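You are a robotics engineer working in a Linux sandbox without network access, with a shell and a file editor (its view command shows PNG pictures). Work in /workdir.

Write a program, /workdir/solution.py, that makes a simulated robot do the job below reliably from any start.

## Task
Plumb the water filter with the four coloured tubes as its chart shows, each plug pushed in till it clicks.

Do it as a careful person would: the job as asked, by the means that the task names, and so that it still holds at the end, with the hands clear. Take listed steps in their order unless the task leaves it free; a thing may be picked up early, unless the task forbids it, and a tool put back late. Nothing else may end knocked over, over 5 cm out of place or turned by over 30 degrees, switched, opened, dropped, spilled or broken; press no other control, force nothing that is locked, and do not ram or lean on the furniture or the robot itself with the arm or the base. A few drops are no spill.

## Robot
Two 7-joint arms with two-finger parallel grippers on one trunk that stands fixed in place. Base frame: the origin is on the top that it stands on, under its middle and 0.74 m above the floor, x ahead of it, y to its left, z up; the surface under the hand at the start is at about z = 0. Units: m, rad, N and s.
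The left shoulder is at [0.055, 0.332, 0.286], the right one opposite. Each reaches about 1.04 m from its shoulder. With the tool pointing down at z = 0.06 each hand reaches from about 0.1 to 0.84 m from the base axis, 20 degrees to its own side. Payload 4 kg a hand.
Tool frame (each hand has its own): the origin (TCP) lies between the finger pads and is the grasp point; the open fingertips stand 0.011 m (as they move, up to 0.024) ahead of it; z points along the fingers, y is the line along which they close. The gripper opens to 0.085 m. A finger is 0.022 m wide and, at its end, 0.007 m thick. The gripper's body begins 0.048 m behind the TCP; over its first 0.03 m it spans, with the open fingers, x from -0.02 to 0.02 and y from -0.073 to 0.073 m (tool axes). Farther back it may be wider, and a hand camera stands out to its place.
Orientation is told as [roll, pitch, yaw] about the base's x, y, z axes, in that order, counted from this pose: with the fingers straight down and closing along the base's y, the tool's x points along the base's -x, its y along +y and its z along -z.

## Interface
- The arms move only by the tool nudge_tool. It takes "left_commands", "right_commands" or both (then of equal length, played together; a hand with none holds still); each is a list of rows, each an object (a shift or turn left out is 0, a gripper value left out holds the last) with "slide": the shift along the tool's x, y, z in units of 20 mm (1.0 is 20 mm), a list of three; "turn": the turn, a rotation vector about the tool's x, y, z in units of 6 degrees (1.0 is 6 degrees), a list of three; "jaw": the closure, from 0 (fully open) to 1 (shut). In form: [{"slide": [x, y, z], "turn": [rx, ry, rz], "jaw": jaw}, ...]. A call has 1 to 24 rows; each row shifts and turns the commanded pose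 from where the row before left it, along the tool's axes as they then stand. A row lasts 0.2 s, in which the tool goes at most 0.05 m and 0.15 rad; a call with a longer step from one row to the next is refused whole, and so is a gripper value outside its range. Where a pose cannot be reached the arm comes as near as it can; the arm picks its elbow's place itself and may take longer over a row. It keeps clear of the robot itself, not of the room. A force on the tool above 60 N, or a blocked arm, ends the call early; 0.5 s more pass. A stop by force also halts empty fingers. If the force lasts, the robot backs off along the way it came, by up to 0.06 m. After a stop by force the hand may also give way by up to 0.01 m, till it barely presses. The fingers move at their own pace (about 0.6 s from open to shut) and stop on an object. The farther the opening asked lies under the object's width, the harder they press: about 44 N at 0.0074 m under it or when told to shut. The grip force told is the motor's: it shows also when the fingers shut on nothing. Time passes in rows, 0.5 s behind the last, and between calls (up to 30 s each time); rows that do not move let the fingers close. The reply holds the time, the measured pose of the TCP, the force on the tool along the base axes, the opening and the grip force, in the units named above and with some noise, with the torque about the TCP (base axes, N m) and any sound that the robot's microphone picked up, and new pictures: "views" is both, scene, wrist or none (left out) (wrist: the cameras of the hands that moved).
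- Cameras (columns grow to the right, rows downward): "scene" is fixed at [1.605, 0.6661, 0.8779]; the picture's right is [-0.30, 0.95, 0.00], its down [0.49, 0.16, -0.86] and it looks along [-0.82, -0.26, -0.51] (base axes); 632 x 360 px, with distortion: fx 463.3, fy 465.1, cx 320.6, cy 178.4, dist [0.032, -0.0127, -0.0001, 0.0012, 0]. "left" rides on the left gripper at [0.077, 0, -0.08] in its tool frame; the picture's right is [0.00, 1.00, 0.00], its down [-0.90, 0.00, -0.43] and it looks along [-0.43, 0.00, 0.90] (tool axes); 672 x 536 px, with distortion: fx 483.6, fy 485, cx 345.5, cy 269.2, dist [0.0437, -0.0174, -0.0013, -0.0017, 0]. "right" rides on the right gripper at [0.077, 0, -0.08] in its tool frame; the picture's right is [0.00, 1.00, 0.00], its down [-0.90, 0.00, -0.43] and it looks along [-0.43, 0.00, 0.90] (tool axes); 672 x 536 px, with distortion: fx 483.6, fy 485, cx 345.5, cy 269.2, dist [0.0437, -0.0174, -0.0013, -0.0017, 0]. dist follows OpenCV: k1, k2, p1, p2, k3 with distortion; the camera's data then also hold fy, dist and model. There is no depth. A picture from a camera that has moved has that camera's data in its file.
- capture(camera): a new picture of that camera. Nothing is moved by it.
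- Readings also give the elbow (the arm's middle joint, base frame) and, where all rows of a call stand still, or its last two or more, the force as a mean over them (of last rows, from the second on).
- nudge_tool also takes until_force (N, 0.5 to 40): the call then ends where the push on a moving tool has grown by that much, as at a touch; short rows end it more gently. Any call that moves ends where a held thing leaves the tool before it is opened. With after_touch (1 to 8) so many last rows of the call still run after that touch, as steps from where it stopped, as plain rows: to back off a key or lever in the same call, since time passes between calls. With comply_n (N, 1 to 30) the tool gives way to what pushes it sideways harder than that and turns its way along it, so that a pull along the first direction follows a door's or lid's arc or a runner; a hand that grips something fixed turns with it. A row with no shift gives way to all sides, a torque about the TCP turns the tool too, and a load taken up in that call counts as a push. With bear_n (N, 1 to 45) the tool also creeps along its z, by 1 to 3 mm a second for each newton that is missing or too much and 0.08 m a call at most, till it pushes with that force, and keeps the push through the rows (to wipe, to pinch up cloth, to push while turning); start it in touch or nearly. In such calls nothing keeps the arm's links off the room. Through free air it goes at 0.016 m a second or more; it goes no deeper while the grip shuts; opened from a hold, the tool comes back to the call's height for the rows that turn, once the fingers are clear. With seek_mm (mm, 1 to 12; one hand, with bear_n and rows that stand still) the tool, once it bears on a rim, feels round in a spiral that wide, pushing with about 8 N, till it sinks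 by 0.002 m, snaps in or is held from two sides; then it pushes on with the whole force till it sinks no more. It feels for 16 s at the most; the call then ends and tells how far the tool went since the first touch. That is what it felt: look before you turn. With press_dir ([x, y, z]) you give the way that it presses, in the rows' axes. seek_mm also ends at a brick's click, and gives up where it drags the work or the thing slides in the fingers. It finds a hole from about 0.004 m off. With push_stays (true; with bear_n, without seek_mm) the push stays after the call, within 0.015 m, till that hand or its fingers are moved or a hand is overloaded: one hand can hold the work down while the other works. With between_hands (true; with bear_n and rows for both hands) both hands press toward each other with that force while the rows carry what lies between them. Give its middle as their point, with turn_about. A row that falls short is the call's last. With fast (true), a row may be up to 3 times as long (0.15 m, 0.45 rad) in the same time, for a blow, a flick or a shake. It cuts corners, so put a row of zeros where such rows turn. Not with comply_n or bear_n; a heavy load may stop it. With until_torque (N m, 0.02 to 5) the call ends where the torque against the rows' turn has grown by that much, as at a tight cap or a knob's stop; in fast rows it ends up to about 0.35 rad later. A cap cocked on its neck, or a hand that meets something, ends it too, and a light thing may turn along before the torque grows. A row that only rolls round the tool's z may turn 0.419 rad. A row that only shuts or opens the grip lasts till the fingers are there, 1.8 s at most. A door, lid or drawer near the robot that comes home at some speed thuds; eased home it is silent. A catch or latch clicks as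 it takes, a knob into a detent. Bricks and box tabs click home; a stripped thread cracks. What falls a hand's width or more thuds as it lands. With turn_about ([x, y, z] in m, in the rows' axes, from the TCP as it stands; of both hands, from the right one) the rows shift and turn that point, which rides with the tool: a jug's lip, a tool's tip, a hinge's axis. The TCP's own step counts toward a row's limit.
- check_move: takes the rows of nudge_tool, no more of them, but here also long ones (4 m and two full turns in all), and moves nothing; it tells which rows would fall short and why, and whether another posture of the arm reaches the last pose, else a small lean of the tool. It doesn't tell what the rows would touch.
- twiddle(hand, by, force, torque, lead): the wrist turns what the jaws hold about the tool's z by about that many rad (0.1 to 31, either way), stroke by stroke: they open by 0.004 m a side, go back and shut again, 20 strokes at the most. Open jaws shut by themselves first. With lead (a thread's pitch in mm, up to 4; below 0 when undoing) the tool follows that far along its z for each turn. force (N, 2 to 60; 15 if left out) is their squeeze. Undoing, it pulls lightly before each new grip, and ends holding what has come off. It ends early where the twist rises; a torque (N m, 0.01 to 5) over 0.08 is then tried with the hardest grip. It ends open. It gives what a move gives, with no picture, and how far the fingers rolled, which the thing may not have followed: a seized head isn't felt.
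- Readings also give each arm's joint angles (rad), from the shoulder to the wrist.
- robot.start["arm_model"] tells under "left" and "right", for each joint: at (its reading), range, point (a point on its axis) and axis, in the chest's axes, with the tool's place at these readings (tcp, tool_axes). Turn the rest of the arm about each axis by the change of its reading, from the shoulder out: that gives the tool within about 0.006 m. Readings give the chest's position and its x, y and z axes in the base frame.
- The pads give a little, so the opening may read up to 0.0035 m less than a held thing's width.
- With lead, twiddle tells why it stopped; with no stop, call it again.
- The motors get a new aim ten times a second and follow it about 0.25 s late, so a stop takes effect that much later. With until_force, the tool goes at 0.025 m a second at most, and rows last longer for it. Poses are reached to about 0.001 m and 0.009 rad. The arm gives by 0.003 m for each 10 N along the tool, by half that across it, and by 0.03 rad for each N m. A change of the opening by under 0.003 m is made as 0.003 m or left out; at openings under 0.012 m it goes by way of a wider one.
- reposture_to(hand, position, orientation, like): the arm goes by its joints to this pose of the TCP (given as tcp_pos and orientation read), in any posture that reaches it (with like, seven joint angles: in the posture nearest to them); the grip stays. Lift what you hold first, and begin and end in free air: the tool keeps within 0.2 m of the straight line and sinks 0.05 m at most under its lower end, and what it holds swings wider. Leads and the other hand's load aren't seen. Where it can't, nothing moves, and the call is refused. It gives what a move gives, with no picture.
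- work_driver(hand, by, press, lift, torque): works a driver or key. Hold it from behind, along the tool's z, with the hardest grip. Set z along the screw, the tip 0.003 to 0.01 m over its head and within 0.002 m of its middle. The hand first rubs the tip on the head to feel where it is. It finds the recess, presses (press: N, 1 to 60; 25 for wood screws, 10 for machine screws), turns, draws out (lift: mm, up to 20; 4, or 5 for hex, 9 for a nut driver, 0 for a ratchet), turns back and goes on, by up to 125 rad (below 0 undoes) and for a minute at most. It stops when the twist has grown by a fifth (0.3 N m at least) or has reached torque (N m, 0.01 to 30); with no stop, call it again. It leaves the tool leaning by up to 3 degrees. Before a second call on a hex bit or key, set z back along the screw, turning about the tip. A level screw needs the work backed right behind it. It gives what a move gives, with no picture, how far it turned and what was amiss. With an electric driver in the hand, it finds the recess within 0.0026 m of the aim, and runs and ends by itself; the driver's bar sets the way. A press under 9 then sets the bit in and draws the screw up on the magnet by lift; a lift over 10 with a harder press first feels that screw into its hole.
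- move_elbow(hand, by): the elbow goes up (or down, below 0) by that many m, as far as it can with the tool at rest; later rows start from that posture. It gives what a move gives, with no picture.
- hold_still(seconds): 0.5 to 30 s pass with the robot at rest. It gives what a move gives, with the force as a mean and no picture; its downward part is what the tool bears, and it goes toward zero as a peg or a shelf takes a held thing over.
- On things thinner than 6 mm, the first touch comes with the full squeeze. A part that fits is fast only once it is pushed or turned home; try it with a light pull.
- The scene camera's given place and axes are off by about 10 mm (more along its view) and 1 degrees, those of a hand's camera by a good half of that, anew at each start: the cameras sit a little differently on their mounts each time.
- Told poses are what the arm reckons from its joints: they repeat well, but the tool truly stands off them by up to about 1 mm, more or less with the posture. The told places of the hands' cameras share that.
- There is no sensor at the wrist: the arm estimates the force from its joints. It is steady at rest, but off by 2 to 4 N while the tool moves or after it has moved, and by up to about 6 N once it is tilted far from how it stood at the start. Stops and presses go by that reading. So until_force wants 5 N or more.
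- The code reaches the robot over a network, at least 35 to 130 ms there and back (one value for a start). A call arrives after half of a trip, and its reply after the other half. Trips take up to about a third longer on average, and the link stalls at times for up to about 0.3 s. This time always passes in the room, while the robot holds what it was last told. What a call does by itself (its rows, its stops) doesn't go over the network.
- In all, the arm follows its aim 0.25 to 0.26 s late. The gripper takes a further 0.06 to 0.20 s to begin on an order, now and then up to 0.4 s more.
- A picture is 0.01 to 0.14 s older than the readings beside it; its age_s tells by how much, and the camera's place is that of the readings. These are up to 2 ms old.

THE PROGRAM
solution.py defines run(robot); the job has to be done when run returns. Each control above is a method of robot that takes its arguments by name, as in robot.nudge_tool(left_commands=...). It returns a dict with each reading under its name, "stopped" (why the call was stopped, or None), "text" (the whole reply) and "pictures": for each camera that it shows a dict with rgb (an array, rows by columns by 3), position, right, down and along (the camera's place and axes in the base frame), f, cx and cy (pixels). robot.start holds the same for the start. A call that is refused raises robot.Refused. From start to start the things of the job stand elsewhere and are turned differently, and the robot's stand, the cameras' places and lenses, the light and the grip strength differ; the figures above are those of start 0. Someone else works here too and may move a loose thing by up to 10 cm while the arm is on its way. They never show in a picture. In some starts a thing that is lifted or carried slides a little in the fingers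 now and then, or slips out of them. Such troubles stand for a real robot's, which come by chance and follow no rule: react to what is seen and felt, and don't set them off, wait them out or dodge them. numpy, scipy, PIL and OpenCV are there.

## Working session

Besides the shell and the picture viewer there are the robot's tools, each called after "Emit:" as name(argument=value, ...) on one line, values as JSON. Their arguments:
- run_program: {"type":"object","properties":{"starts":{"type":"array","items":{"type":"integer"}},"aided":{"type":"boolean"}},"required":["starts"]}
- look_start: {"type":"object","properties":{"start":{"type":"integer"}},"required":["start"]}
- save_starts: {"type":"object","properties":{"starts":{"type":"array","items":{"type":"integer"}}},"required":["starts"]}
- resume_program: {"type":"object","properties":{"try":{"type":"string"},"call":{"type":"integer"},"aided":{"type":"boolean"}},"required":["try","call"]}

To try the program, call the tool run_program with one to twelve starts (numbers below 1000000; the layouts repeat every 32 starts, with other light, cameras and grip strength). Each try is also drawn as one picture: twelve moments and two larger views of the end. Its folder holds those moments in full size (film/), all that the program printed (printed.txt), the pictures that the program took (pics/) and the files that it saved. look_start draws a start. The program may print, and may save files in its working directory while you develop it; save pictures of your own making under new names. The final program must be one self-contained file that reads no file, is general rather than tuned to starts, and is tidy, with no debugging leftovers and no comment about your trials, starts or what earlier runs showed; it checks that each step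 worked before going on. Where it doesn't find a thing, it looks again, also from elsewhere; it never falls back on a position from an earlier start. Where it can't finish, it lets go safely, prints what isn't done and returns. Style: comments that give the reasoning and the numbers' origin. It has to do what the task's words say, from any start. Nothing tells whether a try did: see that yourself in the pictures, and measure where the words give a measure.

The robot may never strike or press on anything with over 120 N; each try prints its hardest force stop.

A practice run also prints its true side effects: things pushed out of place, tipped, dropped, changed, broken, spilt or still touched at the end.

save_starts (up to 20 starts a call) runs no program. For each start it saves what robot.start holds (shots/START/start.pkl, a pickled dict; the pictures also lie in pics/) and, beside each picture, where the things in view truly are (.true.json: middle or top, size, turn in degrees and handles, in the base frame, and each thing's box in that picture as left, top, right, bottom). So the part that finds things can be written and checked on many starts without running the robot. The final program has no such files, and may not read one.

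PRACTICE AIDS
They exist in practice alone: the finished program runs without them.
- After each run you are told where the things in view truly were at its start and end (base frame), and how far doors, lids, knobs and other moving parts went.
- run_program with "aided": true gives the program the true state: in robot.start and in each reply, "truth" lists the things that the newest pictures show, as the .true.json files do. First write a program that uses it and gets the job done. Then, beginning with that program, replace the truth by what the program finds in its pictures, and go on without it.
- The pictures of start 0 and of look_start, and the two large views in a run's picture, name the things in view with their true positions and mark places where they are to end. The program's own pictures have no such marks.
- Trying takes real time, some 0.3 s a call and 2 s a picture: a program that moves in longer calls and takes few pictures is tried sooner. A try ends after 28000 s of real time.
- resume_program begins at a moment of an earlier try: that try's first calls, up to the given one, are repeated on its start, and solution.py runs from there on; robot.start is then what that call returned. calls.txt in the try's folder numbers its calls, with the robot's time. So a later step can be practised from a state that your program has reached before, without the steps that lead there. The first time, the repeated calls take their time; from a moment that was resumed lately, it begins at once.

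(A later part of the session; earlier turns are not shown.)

```bash
cd /workdir && cat src/a_head.py src/e_arm.py
```

```text
"""Plumb the water filter: find it, read its chart, and plug in the four tubes with one hand.

The filter is found roughly in the scene picture, then measured with the camera of the nearer hand.
After that the work goes in rounds. Each begins with a fresh look at the table, which shows what the
last one achieved and where the tubes lie now, and then does one thing: it plugs in a loose plug,
draws a covered one into the open, or presses one home that has not clicked.

Nearly everything is reckoned in the filter's frame: the origin lies on the table under the middle
of the face with the sockets, x points out of that face, y along it to a viewer's right, z up.
Lengths are in metres. The sizes of the filter and the plugs were measured in hand-camera pictures.
"""
import contextlib
import functools
import itertools

import cv2
import numpy as np
from scipy.optimize import least_squares
from scipy.spatial import ConvexHull, QhullError, cKDTree
from scipy.spatial.transform import Rotation

X, Y, Z = np.eye(3)
COLOURS = ("red", "yellow", "green", "blue")

# The filter: eight sockets in a row, each a dark disc round a hole, and above them the chart,
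# which draws that row to a smaller scale as eight black dots with a coloured line under each.
SOCKET_Y = np.array([-0.215, -0.146, -0.094, -0.026, 0.026, 0.094, 0.146, 0.215])
SOCKETS = np.c_[np.zeros(8), SOCKET_Y, np.full(8, 0.040)]
DISC_RADIUS = 0.011
CHART_X = -0.091
DOTS = np.c_[np.full(8, CHART_X), 0.813 * SOCKET_Y, np.full(8, 0.414)]


# ---------------------------------------------------------------- geometry and cameras

def turn(vector):
    """The rotation matrix of a rotation vector."""
    return cv2.Rodrigues(np.asarray(vector, float))[0]


def turn_vector(matrix):
    return Rotation.from_matrix(matrix).as_rotvec()


def unit(vector):
    return vector / np.linalg.norm(vector)


def over(values, limit):
    return np.maximum(values - limit, 0.0)


def ramp(values, low, high):
    return np.clip((values - low) / (high - low), 0, 1)


class Frame:
    """An upright frame that stands on the table, given by its place and yaw in the base frame."""

    def __init__(self, x=0.0, y=0.0, yaw=0.0):
        self.numbers = np.array([x, y, yaw])
        self.origin = np.array([x, y, 0.0])
        self.axes = turn(yaw * Z)

    def from_base(self, points):
        return (np.asarray(points) - self.origin) @ self.axes

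    def to_base(self, points):
        return np.asarray(points) @ self.axes.T + self.origin


class View:
    """A picture and its camera in a frame. mount is how the camera truly sits, as a shift and a
    rotation vector in the camera's own axes."""

    def __init__(self, picture, frame=Frame(), mount=np.zeros(6)):
        self.picture = picture
        self.rgb = picture["rgb"]
        told = Rotation.from_matrix(np.array([picture[k] for k in ("right", "down", "along")]).T).as_matrix()
        self.position = frame.from_base(picture["position"] + told @ mount[:3])
        self.axes = frame.axes.T @ told @ turn(mount[3:])
        self.focal = np.array([picture["f"], picture.get("fy", picture["f"])])
        self.centre = np.array([picture["cx"], picture["cy"]])
        self.dist = np.array(picture.get("dist", np.zeros(5)), float)
        self.blind = np.zeros(self.rgb.shape[:2], np.uint8)

    def project(self, points):
        """Pixels of points (any shape, x y z last); those behind or far beside the camera land outside."""
        local = (points - self.position) @ self.axes
        depth = np.maximum(local[..., 2], 1e-4)
        x, y = np.clip(local[..., 0] / depth, -1.5, 1.5), np.clip(local[..., 1] / depth, -1.5, 1.5)
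        k1, k2, p1, p2, k3 = self.dist
        r2 = np.minimum(x * x + y * y, 2.0)
        gain = 1 + r2 * (k1 + r2 * (k2 + r2 * k3))
        u = x * gain + 2 * p1 * x * y + p2 * (r2 + 2 * x * x)
        v = y * gain + p1 * (r2 + 2 * y * y) + 2 * p2 * x * y
        return np.stack([u, v], -1) * self.focal + self.centre

    def ray(self, pixel):
        flat = cv2.undistortPoints(((np.asarray(pixel, float) - self.centre) / self.focal).reshape(1, 1, 2),
                                   np.eye(3), self.dist).ravel()
        return self.axes @ np.r_[flat, 1.0]

    def sample(self, image, points):
        """What an image of the picture's size holds where these points appear; NaN beside it."""
        return read_pixels(image, self.project(points))

    def cover(self, corners):
        """Marks the part of the picture that a solid hides."""
        cv2.fillConvexPoly(self.blind, cv2.convexHull(self.project(corners).astype(np.int32)), 1)

    def tints(self):
        return tint_maps(self)


def read_pixels(image, pixels):
    """Bilinear look-up at pixels of any shape."""
    flat = pixels.reshape(-1, 2).astype(np.float32)
    count, row = len(flat), 1024          # remap takes no side over 32767, so fold the list into rows
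    flat = np.pad(flat, ((0, row - count % row), (0, 0))).reshape(-1, row, 2)
    values = cv2.remap(image, flat, None, cv2.INTER_LINEAR, borderValue=(np.nan,) * 4)
    return values.reshape((-1,) + image.shape[2:])[:count].reshape(pixels.shape[:-1] + image.shape[2:])


def log_colour(rgb, blur):
    """Log RGB: light and colour cast then only add a constant. The 10 keeps dark noise down."""
    return np.log(cv2.GaussianBlur(rgb.astype(np.float32), (0, 0), blur) + 10)


# ---------------------------------------------------------------- the arm

class Trouble(Exception):
    """A step that could not be done."""


# What the arm keeps off, as boxes (low corner, high corner) in the filter's frame.
OBSTACLES = np.array([
    [(-0.10, -0.25, 0.0), (0.0, 0.25, 0.08)],           # the block with the sockets
    [(-0.105, -0.22, 0.0), (-0.088, 0.22, 0.505)],      # the chart's board
    [(-0.09, -0.23, 0.0), (-0.010, 0.16, 0.225)],       # canisters and supply nipple
    [(-0.09, 0.20, 0.0), (0.008, 0.23, 0.24)],          # the spout, which juts out over the face
    [(-2.0, -2.0, -1.0), (2.0, 2.0, 0.0)],              # the table
    [(-2.0, -2.0, 0.0), (-0.45, 2.0, 2.0)],             # the wall behind
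    [(-2.0, -2.0, 0.79), (-0.22, 2.0, 2.0)],            # the shelf on it
])
BOARD = OBSTACLES[1]
# The hand as balls (x, y, z, radius) in the tool's axes: wrist, its sensor pod, palm, knuckles, camera.
HAND_BALLS = np.array([(0, 0, -0.31, 0.065), (0, 0, -0.26, 0.055), (0, 0, -0.21, 0.052), (0, 0, -0.17, 0.05),
                       (0.06, 0.025, -0.17, 0.035), (0.06, -0.025, -0.17, 0.035), (0, 0, -0.135, 0.042),
                       (0, 0, -0.105, 0.04), (0, 0.05, -0.07, 0.022), (0, -0.05, -0.07, 0.022),
                       (0.083, 0, -0.09, 0.032)])
TOOL_DOWN = np.diag([-1.0, 1.0, -1.0])    # the tool's axes at the orientation (0, 0, 0)
FULL_OPENING = 0.085
FINGERTIP = 0.024                         # how far the nearly shut fingers reach past the TCP
COMFORT = 0.02                            # room beyond which a posture is good enough


def hand_axes(tilt=0.0, roll=0.0, yaw=0.0):
    """Tool axes in the filter's frame, from degrees. At nought the fingers point down and close along
    the face, with the camera away from it. tilt leans the wrist away from the face, roll leans it to
    the left, and yaw turns all that about the vertical."""
    return turn(np.radians(yaw) * Z) @ turn(np.radians(roll) * X) @ turn(np.radians(tilt) * Y) @ np.diag([1.0, -1, -1])


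def free_room(centres, radii):
    """The room between each of some balls and the obstacles."""
    outside = np.maximum(np.maximum(OBSTACLES[:, 0] - centres[:, None], centres[:, None] - OBSTACLES[:, 1]), 0)
    return np.linalg.norm(outside, axis=2).min(axis=1) - radii


def cover_fingers(view, pose, width):
    """Marks the fingers in a hand's view: wedges 22 mm wide, which draw back by 13 mm as they open."""
    tip = FINGERTIP - 0.013 * (width / FULL_OPENING) ** 2 + 0.001
    for side in (1, -1):
        wedge = [(x, side * (width / 2 + y), z) for x in (-0.012, 0.012)
                 for y, z in ((-0.0007, tip), (0.011, tip), (-0.0007, -0.04), (0.04, -0.04))]
        view.cover(pose[0] + wedge @ pose[1].T)


class Arm:
    """One arm. Poses are (position, axes) in its frame, which is the filter's once that is known."""

    def __init__(self, robot, side):
        self.robot, self.side = robot, side
        self.reading = robot.start
        self.model = robot.start["arm_model"][side]
        self.limits = np.array(self.model["range"])
        self.limits[3, 0] = 0.3           # a nearly straight elbow cannot follow the rows
        self.mount = np.zeros(6)
        self.doubt = 0.0                  # by how much the filter may stand elsewhere
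        self.wrist_middle = 0.0           # the last joint stays within half a turn of this, so as to wind up no tube
        self.heard = []
        self.holding = False
        self.set_frame(Frame())

    def set_frame(self, frame):
        self.frame = frame
        chest, chest_axes = np.array(self.robot.start["chest position"]), np.array(self.robot.start["chest axes"])
        self.joint_points = frame.from_base(np.array(self.model["point"]) @ chest_axes + chest)
        self.joint_axes = np.array([unit(a) for a in self.model["axis"]]) @ chest_axes @ frame.axes
        self.rest_position = frame.from_base(np.array(self.model["tcp"]) @ chest_axes + chest)
        self.rest_axes = turn(turn_vector((np.array(self.model["tool_axes"]) @ chest_axes @ frame.axes).T))
        self.aim = self.pose              # the commanded pose, from which the next rows count

    # ---- readings

    @property
    def pose(self):
        axes = Rotation.from_euler("xyz", self.reading[self.side + "_orientation"]).as_matrix() @ TOOL_DOWN
        return self.frame.from_base(self.reading[self.side + "_tcp_pos"]), self.frame.axes.T @ axes

    @property
    def joints(self):
        return np.array(self.reading[self.side + "_joint angles"])

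    @property
    def force(self):
        told = self.reading.get(self.side + "_mean force", self.reading[self.side + "_contact_force"])
        return np.array(told) @ self.frame.axes

    @property
    def width(self):
        return self.reading[self.side + "_width"]

    def call(self, control, **arguments):
        """Calls one of the robot's moves and takes in its reply. Gives why it was stopped or refused, or None."""
        try:
            self.reading = control(**arguments)
        except self.robot.Refused as refusal:
            return str(refusal)
        self.heard += [line for line in self.reading["text"].splitlines() if line.startswith("heard")]
        return self.reading["stopped"]

    def look(self):
        view = View(self.robot.capture(camera=self.side)["pictures"][self.side], self.frame, self.mount)
        cover_fingers(view, self.pose, self.width)
        return view

    # ---- the model

    def chain(self, joints):
        """The tool's pose and each joint's point and axis at these joint angles."""
        rotation, shift = np.eye(3), np.zeros(3)
        points, axes = np.empty((7, 3)), np.empty((7, 3))
        for i, (point, axis) in enumerate(zip(self.joint_points, self.joint_axes)):
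            points[i], axes[i] = rotation @ point + shift, rotation @ axis
            rotation = rotation @ turn(axis * (joints[i] - self.model["at"][i]))
            shift = points[i] - rotation @ point
        return (rotation @ self.rest_position + shift, rotation @ self.rest_axes), points, axes

    def gaps(self, joints):
        """The room round each of the balls that stand for the arm. The links are 46 mm in radius; toward
        the elbow they bulge to 88 mm, each to its own side of that joint. The rest is a margin."""
        (position, axes), points, hinges = self.chain(joints)
        along = np.linspace(0, 1, 9)[:, None]
        shoulder, elbow, wrist = points[[1, 3, 5]]
        upper, lower = along * (shoulder - elbow), along * (wrist - elbow)
        centres = np.vstack([elbow + upper, elbow + lower, elbow + 0.36 * upper + 0.05 * hinges[3],
                             elbow + 0.36 * lower - 0.05 * hinges[3], position + HAND_BALLS[:, :3] @ axes.T])
        radii = np.r_[np.repeat((0.066, 0.062, 0.057, 0.057), len(along)), HAND_BALLS[:, 3]]
        return free_room(centres, radii)

    def room(self, joints):
        """The least room to an obstacle or (4 rad counting as 1 m) to a joint's limit."""
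        to_limit = np.minimum(joints - self.limits[:, 0], self.limits[:, 1] - joints).min()
        return min(self.gaps(joints).min() - self.doubt, (to_limit - 0.03) / 4)

    @property
    def floor(self):
        """The least room that a move must leave: none, or a little less than the arm has if that is under none."""
        return min(0.0, self.room(self.joints) - 0.002)

    def solve(self, joints, pose, rounds=2):
        """Steps to a pose with the least joint motion, as the robot's rows take them. Also gives
        what is left of the way and the direction in which the joints can move with the tool at rest."""
        for _ in range(rounds):
            (position, axes), points, hinges = self.chain(joints)
            error = np.r_[pose[0] - position, cv2.Rodrigues(pose[1] @ axes.T)[0].ravel()]
            left, sizes, right = np.linalg.svd(np.r_[np.cross(hinges, position - points).T, hinges.T])
            step = right[:6].T @ (sizes / (sizes ** 2 + 1e-4) * (left.T @ error))
            joints = joints + step * min(1.0, 0.4 / (np.abs(step).max() + 1e-9))
        return joints, np.linalg.norm(error[:3]) + 0.2 * np.linalg.norm(error[3:]), right[6]

    def rehearse(self, joints, poses):
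        """The least room on straight ways through the poses."""
        least = np.inf
        for pose in poses:
            for part in between(self.chain(joints)[0], pose, 0.025, 0.1):
                joints, miss, _ = self.solve(joints, part)
                least = min(least, self.room(joints), 0.05 - 10 * miss)
        return least

    def swings(self, joints):
        """The postures that the elbow can swing to with the tool at rest, each with how far that is."""
        pose, floor = self.chain(joints)[0], min(0.0, self.room(joints))
        found = [(0.0, joints)]
        for sign in (1, -1):
            posture, heading = joints, sign * self.solve(joints, pose, 1)[2]
            for far in np.arange(1, 21) * 0.15:
                posture, _, free = self.solve(posture + 0.15 * heading, pose)
                heading = free * np.sign(free @ heading)
                if self.room(posture) < floor:
                    break
                found.append((far, posture))
        return found

    def may_reach(self, pose):
        """A quick test of a pose: the hand is free, and the links (0.421 and 0.314 long) span to the wrist."""
        balls = pose[0] + HAND_BALLS[:, :3] @ pose[1].T
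        span = np.linalg.norm(balls[0] - self.joint_points[1])
        return 0.245 < span < 0.725 and free_room(balls, HAND_BALLS[:, 3]).min() > 0

    def posture_for(self, pose):
        """The roomiest posture at a pose and its room; below nought, the pose is out of the question.
        The search starts from the elbow up or out, over the line from the shoulder to the wrist."""
        if not self.may_reach(pose):
            return None, -1.0
        reach = pose[0] + pose[1] @ HAND_BALLS[0, :3] - self.joint_points[1]
        up = self.joint_axes[0, 2]
        heading = np.arctan2(*(self.frame.axes @ reach)[1::-1])
        best = None, -1.0
        for out in (0.0, 0.7, -0.7, 1.3, -1.3):
            shoulder = up * (heading - 0.6 * out), 0.6 + 0.3 * out ** 2, up * -1.2 * out
            seed = np.array([*shoulder, 1.5, 0, 1.0, self.wrist_middle])
            seed[6] += turn_vector(pose[1] @ self.chain(seed)[0][1].T) @ self.chain(seed)[2][6]
            joints, miss, _ = self.solve(seed, pose, 14)
            room = self.room(joints) if miss < 0.002 else -1.0
            if room > best[1]:
                best = joints, room
            if room > COMFORT:
                return best
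        if best[0] is not None:
            best = max(((posture, self.room(posture)) for _, posture in self.swings(best[0])), key=lambda b: b[1])
        return best

    def room_at(self, *poses):
        return min(self.posture_for(pose)[1] for pose in poses)

    # ---- moving

    def play(self, rows, **options):
        """Plays rows. Gives why they were stopped, or None."""
        for first in range(0, len(rows), 24):
            stopped = self.call(self.robot.nudge_tool, **{self.side + "_commands": rows[first:first + 24]}, **options)
            if stopped:
                self.aim = self.pose
                return stopped
        return None

    def rows_to(self, pose, step=0.03):
        """The rows that take the commanded pose straight to a pose, at step metres a row."""
        rows = []
        for part in between(self.aim, pose, step, min(0.12, 8 * step)):
            position, axes = self.aim
            rows.append({"slide": (axes.T @ (part[0] - position) / 0.02).tolist(),
                         "turn": (turn_vector(axes.T @ part[1]) / np.radians(6)).tolist()})
            self.aim = part
        return rows

    def slide(self, pose, step=0.03, rest=0, **options):
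        return self.play(self.rows_to(pose, step) + [{}] * rest, **options)

    def reposture(self, joints, pose=None):
        """Goes to these joint angles, with the tool exactly at a pose if one is given."""
        pose = pose or self.chain(joints)[0]
        orientation = Rotation.from_matrix(self.frame.axes @ pose[1] @ TOOL_DOWN).as_euler("xyz")
        stopped = self.call(self.robot.reposture_to, hand=self.side, position=self.frame.to_base(pose[0]).tolist(),
                            orientation=orientation.tolist(), like=joints.tolist())
        self.aim = self.pose if stopped else pose
        if stopped:
            raise Trouble(stopped)

    def ease(self, joints, pose, weights, reach):
        """The posture within reach (rad) of some joint angles that best joins room with nearness to them
        and to a pose. A metre of missing room weighs 200 and a joint's rad 2; weights are those of the
        pose's three shifts and three turns."""
        def errors(guess):
            position, axes = self.chain(guess)[0]
            miss = np.r_[position - pose[0], turn_vector(axes @ pose[1].T)]
            return np.r_[weights * miss, 200 * over(COMFORT, self.gaps(guess)), 2 * (guess - start)]

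        start = np.clip(joints, *(self.limits + (0.04, -0.04)).T)
        bounds = np.clip([start - reach, start + reach], *(self.limits + (0.039, -0.039)).T)
        return least_squares(errors, start, bounds=bounds).x

    def creep(self, pose):
        """A short step in a tight place, in which the elbow swings and the hand leans to gain room; tells
        how far the joints went. The weights rate 1 mm off the place like 15 mm of room or 6 degrees of
        lean. Steps of 0.25 rad keep the tool within 2 mm of its line."""
        stiff = 30 + 2000 * over(BOARD[1, 2] + 0.01, pose[0][2])      # fingers beside the board can lean less
        start = self.joints
        joints = self.ease(start, pose, (3000, 3000, 3000, stiff, stiff, 300), 0.25)
        self.reposture(joints)
        return np.abs(joints - start).max()

    def blend(self, goal, through=()):
        """Postures that blend the joints over to a goal while the TCP keeps near straight lines through
        some places. They lie close together, which leaves the robot no other way. Each is eased from
        half way between its neighbours, a few times over, so that the chain of them stays smooth."""
        start = self.joints
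        corners = np.array([self.chain(start)[0][0], *through, self.chain(goal)[0][0]])
        lengths = np.cumsum(np.r_[0, np.linalg.norm(np.diff(corners, axis=0), axis=1) + 1e-6])
        count = int(max(np.abs(goal - start).max() / 0.3, lengths[-1] / 0.06)) + 1
        places = np.array([np.interp(np.linspace(0, lengths[-1], count + 1), lengths, c) for c in corners.T]).T
        postures = np.linspace(start, goal, count + 1)
        for _, n in itertools.product(range(5), range(1, count)):
            # The hand may lean as it likes; its height counts double, to keep it over the tubes.
            postures[n] = self.ease((postures[n - 1] + postures[n + 1]) / 2, (places[n], np.eye(3)),
                                    (20, 20, 40, 0, 0, 0), 0.3)
        return postures[1:]

    def change_posture(self, pose):
        """Goes to a pose by the joints, into the posture that suits it best, if there is room all the way.
        Tells whether there was."""
        goal, room = self.posture_for(pose)
        if room <= 0:
            return False
        postures, least = self.blend(goal), self.floor - 0.004
        for before, after in zip([self.joints, *postures], postures):
            if np.abs(after - before).max() > 1.1 or min(map(self.room, np.linspace(before, after, 8))) < least:
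                return False
        for joints in postures[:-1]:
            self.reposture(joints)
        self.reposture(goal, pose)
        return True

    def prepare(self, poses):
        """Swings the elbow as little as gives room on the way through the poses; tells that room."""
        room = self.rehearse(self.joints, poses)
        if room >= COMFORT:
            return room
        tried = [(self.rehearse(posture, poses), far, posture) for far, posture in self.swings(self.joints)]
        room, far, posture = max(tried, key=lambda t: min(t[0], 1.5 * COMFORT) - 0.005 * t[1])
        if far > 0 and room > 0:
            start, pose = self.joints, self.aim
            # The joints move in proportion, so short swings keep the tool in its place.
            try:
                for share in np.linspace(0, 1, int(far / 0.5) + 2)[1:]:
                    self.reposture(self.solve(start + share * (posture - start), self.chain(start)[0], 4)[0], pose)
            except Trouble:
                return self.rehearse(self.joints, poses)
        return room

    def move(self, pose, then=(), step=0.03, **options):
        """A straight move through free air, in a posture that also suits the poses that follow."""
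        if self.prepare([pose, *then]) < self.floor and (not then or self.prepare([pose]) < self.floor):
            if not self.change_posture(pose):
                raise Trouble("no clear way for the arm")
        start = self.aim
        for _ in range(3):
            stopped = self.slide(pose, step, **options)
            if stopped and (self.holding or "left the tool" not in stopped):
                # A taut tube clings to the fingers; a few centimetres back it drops off.
                self.slide(between(self.aim, start, 0.05)[0], 0.01)
                raise Trouble(stopped)
            # The arm scatters round its aim by half a millimetre; what is more is an error of the aim.
            off = np.linalg.norm(self.pose[0] - pose[0]) + 0.1 * np.linalg.norm(turn_vector(self.pose[1] @ pose[1].T))
            self.aim = between(self.aim, self.pose, count=2)[0] if off < 0.003 else self.pose
            if off < 0.003:
                return
        raise Trouble("the arm does not reach its pose")

    def open_to(self, width):
        self.play([{"jaw": float(1 - width / FULL_OPENING)}])


def between(start, end, step=1.0, angle=1.0, count=None):
    """Evenly spaced poses after start, up to and with end."""
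    shift, spin = end[0] - start[0], turn_vector(end[1] @ start[1].T)
    count = count or int(max(np.linalg.norm(shift) / step, np.linalg.norm(spin) / angle)) + 1
    return [(start[0] + shift * k / count, turn(spin * k / count) @ start[1]) for k in range(1, count + 1)]
```

```bash
cd /workdir && cp solution.py final_052.py && rm -rf src_v5 && cp -r src src_v5 && python3 -c "import solution" && cat src/g_hand.py src/h_job.py
```

```text
# ---------------------------------------------------------------- taking hold

TILT = 20                 # keeps the hand off the canisters and the spout while a level plug goes in
PLUG_SIZE, TUBE_SIZE = 0.016, 0.006
TUBE_LENGTH = 0.43        # from a plug's middle to the socket that holds the other end
TRAVEL = 0.07             # fingertips at this height pass over the plugs that are in
ROLLS = (0, 7, -7, 14, -14, 21, -21)


def raised(pose, height):
    """The pose moved straight up or down till the fingertips are at this height."""
    return pose[0] + (height - pose[0][2] - FINGERTIP * pose[1][2, 2]) * Z, pose[1]


def drawn_back(pose):
    """The pose drawn back along the fingers till their tips are at travelling height, by 4 cm at least."""
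    far = (raised(pose, TRAVEL)[0][2] - pose[0][2]) / -pose[1][2, 2]
    return pose[0] - max(far, 0.04) * pose[1][:, 2], pose[1]


class Grip:
    """A way to take a plug or a tube from above, with the fingers 8 mm wider than it. Their tips reach
    past its axis by sink, or as far as keeps their corners 1 mm off the table. They stay behind its
    middle by back: 2 mm keep them off the face when a plug is home. The cost says how much a plainer
    grip is preferred, in metres of gap."""

    def __init__(self, thing, size=PLUG_SIZE, tilt=TILT, roll=0.0, aside=0.0, back=0.002, sink=0.006, flip=False):
        self.thing, self.size, self.opening, self.lean = thing, size, size + 0.008, (tilt, roll, flip)
        self.leash = TUBE_LENGTH          # how much tube there is behind it
        level = axes_along(thing.axes[:, 0])
        axes = level @ hand_axes(tilt, roll, 0 if flip else 180)
        middle = thing.middle - back * level[:, 0] + aside * axes[:, 1]
        corner = 0.011 * abs(axes[2, 0]) + (self.opening / 2 + 0.007) * abs(axes[2, 1])
        drop = min(sink, middle[2] - corner - 0.001)
        self.sink, self.lowest = drop / -axes[2, 2], middle[2] - drop - corner
        self.bite = drop + 0.007 * abs(axes[2, 0])        # the lower end of tilted pads reaches deeper
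        self.pose = middle + (self.sink - FINGERTIP) * axes[:, 2], axes
        self.cost = (0.00005 * abs(roll) + 0.3 * abs(aside) + 0.2 * abs(back)
                     - 0.2 * self.bite - 0.6 * min(self.bite, 0.003))

    def gap(self, points, own):
        """The least room that the fingers have on their way down, leaving out a few stray points. A finger
        is 7 mm thick at its end and 12 mm a little higher; only the thing's own colour may lie between them."""
        x, y, z = ((points - self.pose[0]) @ self.pose[1]).T
        x, y = np.abs(x), np.abs(y) - self.opening / 2
        outer = 0.007 + np.clip(0.4 * (FINGERTIP - z), 0, 0.005)
        gaps = np.max([x - 0.011, y - outer, z - FINGERTIP, np.where(own, -y, -1.0)], axis=0)
        if self.lowest > TUBE_SIZE - 0.0005:
            # The tips pass over tubes on the table, though the cloud shows these up to 12 mm high.
            gaps = gaps[points[:, 2] > 0.012]
        corners = self.pose[0] + [(a, b, FINGERTIP) for a in (-0.011, 0.011) for b in (-0.02, 0.02)] @ self.pose[1].T
        return min(np.sort(np.r_[gaps, np.ones(6)])[5], corners[:, 0].min() + 0.002)


def plug_grips(plug):
    """Grips that can take a plug into its socket."""
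    grips = [Grip(plug, PLUG_SIZE, TILT, roll, aside, back, sink) for roll in ROLLS
             for aside in (0.0, 0.0015, -0.0015) for back in (0.002, 0.005) for sink in (0.006, 0.002, -0.0016)]
    return [grip for grip in grips if grip.bite > 0.0004]


def handles(arm, scene, step):
    """Grips that can move a plug: on itself or on its tube, the nearer the better, from either side.
    For far ones the hand has to lean along the face, toward the shoulder."""
    plug, skip = step.plug, step.skip

    def leans(thing):
        inward = np.sign(arm.joint_points[1, 1] - thing.middle[1]) * axes_along(thing.axes[:, 0])[1, :2] * (-1, 1)
        angles = (0, 0), (18, 0), (-18, 0), (0, 12), (0, -12), *np.outer((18, 26, 34, 42), inward).round()
        return [(sign * tilt, sign * roll, sign < 0) for sign in (1, -1) for tilt, roll in angles]

    grips = [Grip(plug, PLUG_SIZE, tilt, roll, 0.0, back, sink, flip) for tilt, roll, flip in leans(plug)
             for back in (0.0, 0.007, -0.007) for sink in (0.004, 0.001) if plug.match > 0.8 and not skip]
    # Near views tell the tube's course better, unless they lose it where it runs under another.
    course = max(scene.trace(plug), step.course[:-5], key=len)
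    for number, place in enumerate(course[skip:skip + 40]):
        # The cloud is 4 mm too fat on top.
        place = Plug(plug.colour, np.r_[place.middle[:2], max(place.middle[2] - 0.004, TUBE_SIZE / 2)], place.axes)
        for tilt, roll, flip in leans(place):
            grips.append(Grip(place, TUBE_SIZE, tilt, roll, back=0.0, flip=flip))
            grips[-1].cost += 0.0005 + 0.00015 * number + 0.00004 * abs(tilt)
            grips[-1].leash -= 0.032 + 0.006 * (skip + number)      # the course begins 32 mm behind the plug
    for grip in grips:
        grip.cost += 0.001 * (grip.pose[1][0, 0] < 0.2)
    return [grip for grip in grips if grip.bite > -0.0012]


def best_grip(arm, scene, grips):
    """The grip within the arm's reach that has the best gap (3 mm is plenty) for its cost, and that gap."""
    rated = []
    for thing, group in itertools.groupby(grips, lambda grip: grip.thing):
        near = np.linalg.norm(scene.points[:, :2] - thing.middle[:2], axis=1) < 0.06
        points, last = scene.points[near], scene.views[-1]
        # A point that the latest view shows in the thing's colour is part of it or lies under it.
        own = (scene.colours[near] == thing.colour) | (last.sample(last.tints[0], points)[:, thing.colour] > 0.5)
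        stems = scene.stems[np.linalg.norm(scene.stems - thing.middle, axis=1) < 0.06]
        points, own = np.vstack([points, stems]), np.r_[own, np.ones(len(stems), bool)]
        rated += [(grip, grip.gap(points, own)) for grip in group if arm.may_reach(grip.pose)]

    def worth_of(grip, gap):
        return min(gap, 0.003, 3 * gap) - grip.cost

    best, best_worth, rooms = (None, -1.0), -1.0, {}
    for grip, gap in sorted(rated, key=lambda r: -worth_of(*r)):
        if worth_of(grip, gap) < best_worth or len(rooms) > 150:
            break
        if (grip.thing, grip.lean) not in rooms:
            rooms[grip.thing, grip.lean] = arm.room_at(grip.pose, drawn_back(grip.pose))
        room = rooms[grip.thing, grip.lean]
        worth = worth_of(grip, gap) - 0.2 * max(0.0, 0.015 - room)
        if room > 0.003 and worth > best_worth:
            best, best_worth = (grip, gap), worth
    return best


def hover(arm, grip):
    """Goes over a grip with the fingers ready, and gives the view from there."""
    arm.open_to(grip.opening)
    arm.move(drawn_back(grip.pose), [grip.pose])
    return arm.look()


def take(arm, grip):
    """Goes down to a grip and shuts the fingers, unless they have landed on something."""
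    if abs(arm.width - grip.opening) > 0.003:
        arm.open_to(grip.opening)
    arm.move(drawn_back(grip.pose), [grip.pose])
    if arm.rehearse(arm.joints, [grip.pose]) < -0.005:
        raise Trouble("no clear way for the arm")
    arm.slide(grip.pose, 0.005, until_force=8)
    short = (grip.pose[0] - arm.pose[0]) @ grip.pose[1][:, 2]
    log("down short %.1f" % (1000 * short), arm.force)
    if short > max(grip.sink, 0.0) + 0.002:
        raise Trouble("the fingers landed on something")
    arm.open_to(0.0)
    log("width", arm.width)
    if not -0.003 < arm.width - grip.size < 0.0013:
        raise Trouble("the fingers missed")
    arm.holding = True


def let_go(arm):
    """Opens the fingers and draws them back. A bent tube springs round and would wedge in a narrow opening."""
    arm.open_to(0.034 if arm.holding else min(arm.width + 0.008, FULL_OPENING))
    arm.holding = False
    arm.prepare([drawn_back(arm.aim)])
    arm.slide(drawn_back(arm.aim), 0.015)


def set_down(arm):
    """Lowers what is held till it rests, clear of the face, and takes the fingers out from among the tubes."""
    if arm.holding and arm.width > 0.002:
        arm.slide((arm.aim[0] + max(0.0, 0.08 - arm.aim[0][0]) * X, arm.aim[1]), 0.005, until_force=8)
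        arm.slide(raised(arm.aim, 0.009), 0.005, until_force=6)
    if arm.holding or arm.aim[0][2] < raised(arm.aim, TRAVEL - 0.005)[0][2]:
        let_go(arm)


# ---------------------------------------------------------------- freeing a plug

def shortened(vectors, length):
    return vectors * over(1, length / (np.linalg.norm(vectors, axis=1, keepdims=True) + 1e-6))


def dragged(plug, handle, shifts, angle):
    """How far a plug moves and what its yaw becomes, when its tube is shifted and turned at a handle.
    The plug follows a pull in full, but across the tube it lags: by 45 mm at 150 mm from the grip,
    and like a beam's end with the cube of that length. Let go, the tube takes back some 15 mm and
    most of the hand's turn; but the plug turns by 3 rad for each metre that it goes sideways."""
    lever = plug.middle - handle
    lag = 0.045 * (np.linalg.norm(lever) / 0.15) ** 3
    along, left = axes_along(plug.axes[:, 0] * (1, 1, 0)).T[:2]
    moved = shifts + turn(angle * Z) @ lever - lever
    pulled = np.outer(moved @ along, along)
    moved = shortened(pulled + shortened(moved - pulled, lag), 0.015)
    return moved, plug.yaw + angle / 3 + 3 * moved @ left


def astray(arm, middles, backs, yaws):
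    """How far plugs lie from where the cameras see them well and the arm can take them to a socket.
    backs are the ways from their tips to their tubes."""
    lean = np.radians(TILT)
    wrists = middles + (FINGERTIP - HAND_BALLS[0, 2]) * (np.sin(lean) * backs + np.cos(lean) * Z)
    in_view = np.clip(middles[:, :2], (0.05, -0.24), (0.2, 0.15))
    # The links span 0.735 at full stretch, and beyond 1.5 rad of yaw the last joint may be at its limit.
    return (np.linalg.norm(middles[:, :2] - in_view, axis=1)
            + over(np.linalg.norm(wrists - arm.joint_points[1], axis=1), 0.69) + 0.1 * over(np.abs(yaws), 1.5))


def free_place(arm, scene, step, grip):
    """Where to take a grip so that the plug comes to lie in the open, within reach and toward the face:
    the hand's pose, and whether the fingers can get there along the table. Costs are in metres of way.
    The more tries have been in vain, the farther the plug has to go."""
    plug, handle, tries = step.plug, grip.thing.middle, step.tries
    # The plug and the first 13 cm of its tube move along, so they are in nobody's way.
    riding = np.array([plug.at(TIP * X), plug.middle, *(place.middle for place in scene.trace(plug)[:22])])
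    stays = (scene.colours != plug.colour) | (cKDTree(riding[:, :2]).query(scene.points[:, :2])[0] > 0.018)
    others = cKDTree(np.vstack([np.unique(scene.points[stays, :2], axis=0), (9.0, 9.0)]))      # never empty

    def clearance(points):
        return np.minimum(others.query(points[..., :2])[0], points[..., 0] + 0.02).min(axis=-1)

    def way_is_free(start, ways, width):
        """Whether a thing can slide these ways without coming closer to a tube than it is."""
        least = clearance(start + ways[:, None] * np.linspace(0.1, 1, 19)[:, None])
        return least > min(width / 2 + 0.009, clearance(start[None]) - 0.003)

    shifts = np.mgrid[-0.14:0.141:0.01, -0.2:0.201:0.01, 0:1].reshape(3, -1).T
    hand_slides = way_is_free(handle, shifts, grip.size)
    hand_cost = np.linalg.norm(shifts, axis=1) + 8 * over(0.022, clearance((handle + shifts)[:, None]))
    # A loop that lies over the tube rises with it, so that fingers inside it cannot leave it.
    for loop in step.above:
        depth = scene.depth_in(loop.colour, handle)
        hand_cost += 30 * (depth > 0) * over(min(depth, 0.02), scene.depth_in(loop.colour, handle + shifts))
    # A plugged end must not be tugged at; 2 cm of the tube go into its bends.
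    for mouth in SOCKETS[step.tube.plugged]:
        leash = max(grip.leash - 0.02, np.linalg.norm(handle - mouth))
        hand_cost += 30 * over(np.linalg.norm(handle + shifts - mouth, axis=1), leash)
    options = []
    for angle in np.radians(np.arange(-45, 46, 15)):
        moved, yaws = dragged(plug, handle, shifts, angle)
        middles, backs = plug.middle + moved, np.outer(np.cos(yaws), X) + np.outer(np.sin(yaws), Y)
        bodies = middles[:, None] + backs[:, None] * np.array([[-0.02], [0.0], [0.02]])
        slides = hand_slides & way_is_free(plug.middle, moved, PLUG_SIZE)
        costs = (hand_cost + 0.04 * ~slides + 0.04 * abs(angle) + 0.1 * over(np.abs(yaws), 0.9)
                 + 4 * astray(arm, middles, backs, yaws) + step.drawback(middles, yaws)
                 + 8 * over(0.03 + 0.002 * tries, clearance(bodies))
                 + 8 * over(0.02 + 0.015 * tries, np.linalg.norm(moved, axis=1)))
        spin = turn(angle * Z)
        poses = [(handle + shift + spin @ (grip.pose[0] - handle), spin @ grip.pose[1]) for shift in shifts]
        reachable = (n for n in np.argsort(costs) if arm.may_reach(poses[n]))
        options += [(costs[n], poses[n], slides[n]) for n in itertools.islice(reachable, 60)]
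    for _, pose, slides in sorted(options, key=lambda option: option[0]):
        if arm.room_at(pose, drawn_back(pose)) > 0.005:
            log("free place", 1000 * (pose[0] - grip.pose[0]), np.degrees(turn_vector(pose[1] @ grip.pose[1].T)), "cost %.3f" % _, slides)
            return pose, slides
    raise Trouble("no free place for the plug")


def free_plug(arm, scene, step):
    """Brings a plug that the fingers cannot get at into the open."""
    grip, gap = best_grip(arm, scene, handles(arm, scene, step))
    if grip is not None:
        scene.add(hover(arm, grip))
        grip, gap = best_grip(arm, scene, [*handles(arm, scene, step), grip])
    if grip is None or gap < -0.004:
        raise Trouble("no room for the fingers on the tube")
    log("handle", grip.thing, grip.size, grip.lean, "sink %.1f gap %.1f" % (1000 * grip.sink, 1000 * gap))
    (place, axes), along_table = free_place(arm, scene, step, grip)
    take(arm, grip)
    place += arm.aim[0] - grip.pose[0]    # the fingers may have stopped a little short
    for pose in arm.aim, (place, axes):
        lifted = (pose[0] + 0.003 * Z, pose[1]) if along_table else raised(pose, TRAVEL - 0.01)
        arm.move(lifted, step=0.01, until_force=9)
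    arm.slide((place + 0.001 * Z, axes), 0.005, until_force=6)
    let_go(arm)


# ---------------------------------------------------------------- plugging in

STAND_OFF = 0.015         # from here the camera sees past the stem to its socket
DEPTH = TIP - HOME        # how deep the stem is in once it has clicked
# How the hand rocks a plug that jams under the push, as (metres lower, degrees of pitch).
# The tilted pads push a little above the axis, so it mostly wants its body lower.
ROCKING = [(0.001, 0), (0.004, 1), (0.006, 3), (0.0, 0), (-0.003, -3)]


class Held:
< truncated lines 271-415 >
...------------------------------------ the job

# Overlapping views of the table; they are staggered, so that a tube's height shows whichever way it runs.
SURVEY = [hand_pose(0.12, -0.21, 0.25, -12), hand_pose(0.17, -0.09, 0.25, -12), hand_pose(0.23, -0.05, 0.24, 0, 10),
          hand_pose(0.11, 0.02, 0.25, -12, 12), hand_pose(0.15, 0.13, 0.23, -12, 17)]
# Where those views are moved to when a step has failed, so that what was hidden shows.
ELSEWHERE = np.array([(0, 0, 0), (0.025, -0.03, -0.01), (0, -0.05, 0.02)])
PATIENCE = 6              # rounds on one plug before another tube has its turn
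ROUNDS = 8 * 10           # ten for each plug


def slacken(arm):
    """Moves the hand toward the face, where a loop that hangs taut round the fingers drops off."""
    pose = arm.aim[0] - np.clip(arm.aim[0][0] - 0.08, 0.0, 0.05) * X, arm.aim[1]
    if arm.rehearse(arm.joints, [pose]) >= arm.floor:
        arm.slide(pose, 0.005, until_force=7)


def survey(arm, shift):
    views = []
    for position, axes in SURVEY if arm.aim[0][1] < -0.03 else SURVEY[::-1]:
        pose = position + shift, axes
        try:
            # With the upper arm bent back over the shoulder or the wrist flipped, rows would wind up the joints.
            askew = arm.joints[1] < 0 or (views and arm.joints[5] < 0)
            if not (askew and arm.change_posture(pose)):
                # On the way up a loop may be round the fingers, so they go by feel and open only then.
                arm.move(pose, **({} if views else {"until_force": 12}))
            if arm.width < FULL_OPENING - 0.003:
                arm.open_to(FULL_OPENING)
            views.append(arm.look())
        except Trouble:
            # A view that the arm cannot get to may be done without.
            if not views:
                slacken(arm)
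    if len(views) < 3:
        raise Trouble("the table could not be looked at")
    return Scene(views)


def look_closer(arm, scene, plug, grip):
    """The plug as it shows from over a grip on it. The scene takes that view in."""
    view = hover(arm, grip)
    places = plug.middle + np.mgrid[-0.008:0.009:0.002, -0.008:0.009:0.002, 0:1].reshape(3, -1).T
    if not any(found.axes[:, 0] @ plug.axes[:, 0] > 0.8 for found in match_plugs([view], plug.colour, places)):
        raise Trouble("the plug has moved")
    plug = fit_plug([view, *scene.views_of(plug)], plug, np.array([0.003, 0.003, 0.003]), np.array([0.05, 0.1, 0.1]))
    if plug.middle[2] < LYING + 0.002 and abs(plug.axes[2, 0]) < 0.08:
        # One that lies flat on the table is told best by the near view alone.
        flat = Plug(plug.colour, np.r_[plug.middle[:2], LYING], axes_along(plug.axes[:, 0] * (1, 1, 0)))
        plug = fit_plug([view], flat, np.array([0.002, 0.002, 0.0002]), np.array([0.05, 0.01, 0.1]))
    log("closer", plug)
    if plug.match < 0.75:
        raise Trouble("the plug has moved")
    scene.add(view)
    return plug


class Tube:
    """One of the four tubes: its two sockets, which of them it is plugged into, and how the work on
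    it has gone since its last click."""

    def __init__(self, colour, chart):
        self.colour = colour
        self.sockets = [socket for socket, wanted in enumerate(chart) if wanted == colour]
        self.plugged = []
        self.rounds = self.setbacks = 0
        # Plugged in, it hovers over the table as half an ellipse, 0.185 deep.
        ends, angles = SOCKET_Y[self.sockets], np.linspace(0, np.pi, 60)
        self.centre, self.radii = np.array([0, ends.mean()]), np.array([0.185, np.ptp(ends) / 2])
        self.loop = self.centre + self.radii * np.c_[np.sin(angles), np.cos(angles)]

    @property
    def done(self):
        return len(self.plugged) == 2

    def strain(self, middle, yaw):
        """How far the loose plug is from where it would lie without friction, if the other is in:
        a tube springs back to a U 0.08 wide. The farther out the plug lies, the wider that U gapes,
        and friction does not hold it any narrower."""
        if not self.plugged:
            return 0.0
        socket_y = SOCKET_Y[self.plugged[0]]
        out, width = middle[..., 0], (middle[..., 1] - socket_y) * np.sign(self.centre[1] - socket_y)
        return np.hypot(out - 0.03, width - 0.08) + 0.06 * np.abs(yaw) + 4 * over(0.045 + 0.5 * out, width)

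    def crosses(self, other):
        """Whether the chart has the two tubes run over each other."""
        return other is not self and self.sockets[0] < other.sockets[1] and other.sockets[0] < self.sockets[1]

    def weaves(self, plug, socket):
        """Whether a plug would have to be lifted out of this tube's loop to get to a socket."""
        inside = np.linalg.norm((plug.middle[:2] - self.centre) / self.radii) < 1
        return inside and not self.sockets[0] < socket < self.sockets[1]

    def loose_plugs(self, scene):
        """Its loose plugs, from left to right. If none shows, the tube is followed from its plugged
        end, and its far end is taken for the plug."""
        plugs = []
        for rough in scene.rough_plugs(self.colour, self.plugged)[:4]:
            views = scene.views_of(rough)
            new = all(np.linalg.norm(rough.middle - plug.middle) > 0.015 for plug in plugs)
            if views and new and len(plugs + self.plugged) < 2:
                plug = fit_plug(views, rough, np.array([0.003, 0.003, 0.004]), np.array([0.05, 0.1, 0.15]))
                log("  loose", rough, plug)
                if rough.match + plug.match > 1.6 and plug.middle[2] > 0:
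                    plugs.append(plug)
                    scene.add_stem(plug)
        if not plugs and self.plugged:
            ends = scene.trace(plug_at_socket(self.colour, self.plugged[0]))[-1:]
            plugs = [Plug(self.colour, end.middle, end.axes @ FACING) for end in ends]
        return sorted(plugs, key=lambda plug: plug.middle[1])

    def choices(self, scene):
        """The steps that could come next, as (plug, socket, the places that the fingers will have to get at)."""
        plugs = self.loose_plugs(scene)
        if self.plugged:
            free = set(self.sockets) - set(self.plugged)
            return [(plug, socket, [plug.middle[:2]]) for plug in plugs for socket in free]
        steps = []
        for end, side in ((0, 1), (-1, -1)) if plugs else ():
            plug, socket = plugs[end], self.sockets[end]
            # The other plug must stay on its own side, or the tube would cross itself. It is dragged
            # along to within 0.21 of the socket.
            apart = side * (plugs[-1 - end].middle[1] - SOCKET_Y[socket])
            if apart > 0.03:
                other_end = 0.11, SOCKET_Y[socket] + side * np.clip(apart, 0.08, 0.21)
                steps.append((plug, socket, [plug.middle[:2], other_end]))
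        return steps


def next_step(arm, scene, tubes):
    """The tube, plug and socket to do next. A tube that is half done is finished first, as it sprawls
    over the others, and one that has given much trouble waits. Next comes one that is to cross no
    other, before their loops lie in its way. Else the order is taken in which the finished loops
    least hinder the fingers and enclose the fewest loose plugs."""
    done = [tube for tube in tubes if tube.done]
    choices = {tube: steps for tube in tubes if not tube.done and (steps := tube.choices(scene))}
    if not choices:
        raise Trouble("no loose plug shows")

    def hindrance(step, earlier):
        plug, socket, places = step
        return sum(sum(1 - ramp(np.linalg.norm(tube.loop - place, axis=1).min(), 0.02, 0.045) for place in places)
                   + 1.5 * tube.weaves(plug, socket) for tube in (*done, *earlier))

    def rank(tube, step):
        later = min(sum(min(hindrance(other, (tube, *order[:n])) for other in choices[each])
                        for n, each in enumerate(order))
                    for order in itertools.permutations(set(choices) - {tube}))
        gap = best_grip(arm, scene, plug_grips(step[0]))[1]
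        far = abs(step[0].middle[1] - SOCKET_Y[step[1]])
        log("  rank", step[0], step[1], "now %.2f later %.2f gap %.1f" % (hindrance(step, ()), later, 1000 * gap))
        return hindrance(step, ()) + later + 1.5 * (1 - ramp(gap, -0.004, 0.001)) - 0.5 * far

    def urgency(tube):
        return tube.rounds // PATIENCE, not tube.plugged, any(tube.crosses(other) for other in tubes)

    def best_of(candidates):
        pairs = [(tube, step) for tube in candidates for step in choices[tube]]
        tube, step = min(pairs, key=lambda pair: rank(*pair))
        return tube, step[0], step[1]

    first = min(map(urgency, choices))
    tube, plug, socket = best_of(tube for tube in choices if urgency(tube) == first)
    # A plug that is lifted out of a loose tube which lies on its own would hook that one, so the upper goes first.
    upper = [other for other in choices if other is not tube and not tube.plugged and other.rounds < PATIENCE
             and scene.depth_in(other.colour, plug.middle) > 0.015 and scene.under(plug, other.colour)]
    return best_of(upper) if upper else (tube, plug, socket)


class Step:
    """A loose plug that is to go into a socket, and the finished loops that its tube runs under."""

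    def __init__(self, scene, tubes, tube, plug, socket):
        self.scene, self.tube, self.plug, self.socket = scene, tube, plug, socket
        self.tries = tube.rounds % PATIENCE
        self.course = scene.trace(plug)
        self.above = {other: places for other in tubes if other.done and (places := scene.under(plug, other.colour))}
        # A tube that runs under a loop and is then carried over it gets linked with it like a chain. Two that
        # cross anyway have the slack for that; from under any other it is drawn out first, if that will go.
        self.traps = [other for other in self.above if tube.rounds < PATIENCE and not other.crosses(tube)
                      and scene.cuts(other.colour, plug.middle[None], SOCKETS[socket]) > 0]
        # Then the fingers must pass over the plug and so many places of the tube's course.
        self.skip = max((self.above[other][0] + 4 for other in self.traps), default=0)

    def drawback(self, middles, yaws):
        """What it costs, in metres of way, to lay the plug down at these places and yaws.
        Friction holds it little farther out than where it has been dragged to."""
        holds = max(0.12, self.tube.strain(self.plug.middle, self.plug.yaw) - 0.01)
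        cuts = [self.scene.cuts(other.colour, middles, SOCKETS[self.socket]) for other in self.traps]
        return 2 * over(self.tube.strain(middles, yaws), holds) + sum(8 * over(cut, -0.025) for cut in cuts)


def fetch(arm, scene, step):
    """Plugs in a loose plug, or else brings it to where that can be done. Tells whether it clicked."""
    tube = step.tube
    if not step.traps and tube.setbacks < 2 and step.plug.match > 0:
        grip, gap = best_grip(arm, scene, plug_grips(step.plug))
        if grip is not None:
            step.plug = look_closer(arm, scene, step.plug, grip)
            grip, gap = best_grip(arm, scene, plug_grips(step.plug))
        # The cloud is a little fatter than the tubes, so when it takes long a tighter grip is worth a try.
        if grip is not None and gap > -0.0005 * min(tube.rounds, PATIENCE):
            log("grip", grip.lean, "sink %.1f gap %.1f" % (1000 * grip.sink, 1000 * gap), "woven" * int(any(other.weaves(step.plug, step.socket) for other in step.above)))
            return plug_in(arm, grip, step.socket, any(other.weaves(step.plug, step.socket) for other in step.above))
        log("FREE gap %.1f" % (1000 * gap))
    log(*["TRAP %s %s" % (COLOURS[t.colour], step.above[t]) for t in step.traps])
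    tube.setbacks = 0
    free_plug(arm, scene, step)
    return False


def drawn_out(scene, chart):
    """The sockets whose plugs seem to stand out. From this far, colours bleed by up to 2 mm."""
    return {socket for socket, colour in enumerate(chart) for view in scene.views_of(plug_at_socket(colour, socket))[:1]
            if stands_out(view, colour, socket)[1] > 0.002}


def plumb(arm, chart, home):
    """Looks at the table and does the next thing, till all plugs are in. home is the set of sockets
    whose plugs are known to be home and still show there."""
    tubes = [Tube(colour, chart) for colour in range(len(COLOURS))]
    troubles, doubted, inspected = 0, set(), False
    for rounds_left in range(ROUNDS, -1, -1):
        tube = None
        try:
            scene = survey(arm, ELSEWHERE[troubles % len(ELSEWHERE)])
            # A plug that has clicked may well be hidden under another tube.
            filled = {socket for socket, colour in enumerate(chart)
                      if scene.shows_in(socket, chart if socket in home else [colour], socket in home)} - doubted
            home &= filled
            if len(home) == len(SOCKETS) and not inspected:
                home -= drawn_out(scene, chart)
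                inspected = True
            log("=== t", arm.reading["clock"], "filled", filled, "home", home if home != filled else "")
            if len(home) == len(SOCKETS) or not rounds_left:
                return
            for each in tubes:
                each.plugged = sorted(filled.intersection(each.sockets))
            if filled - home:
                socket = min(filled - home, key=lambda s: tubes[chart[s]].rounds)
                # Should it be a loose plug that only lies before the socket, the next round takes it for one.
                tube, doubted = tubes[chart[socket]], {socket}
                clicked = press_home(arm, tube.colour, socket)
                doubted = set()
            else:
                doubted = set()
                tube, plug, socket = next_step(arm, scene, tubes)
                log("next", plug, socket)
                clicked = fetch(arm, scene, Step(scene, tubes, tube, plug, socket))
            troubles = 0
            tube.rounds += 1
            if clicked:
                home.add(socket)
                tube.rounds = tube.setbacks = 0
        except (Trouble, ValueError, QhullError) as trouble:      # the last two: too few points for a fit or a hull
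            log("TROUBLE", repr(trouble))
            troubles += 1
            if tube:
                tube.rounds += 1
                tube.setbacks += 1
            set_down(arm)


def run(robot):
    chart, home = None, set()
    try:
        arm = get_ready(find_filter(robot))
        measure_filter(arm)
        chart = read_chart(arm)
        plumb(arm, chart, home)
    except Trouble as trouble:
        print("Gave up:", trouble)
    if chart is None:
        print("Not done: no tube is plugged in.")
    elif len(home) < len(chart):
        missing = [f"{COLOURS[colour]} in socket {n + 1}" for n, colour in enumerate(chart) if n not in home]
        print("Not done (sockets counted from the left):", ", ".join(missing))
    else:
        print("All eight plugs are home.")
```

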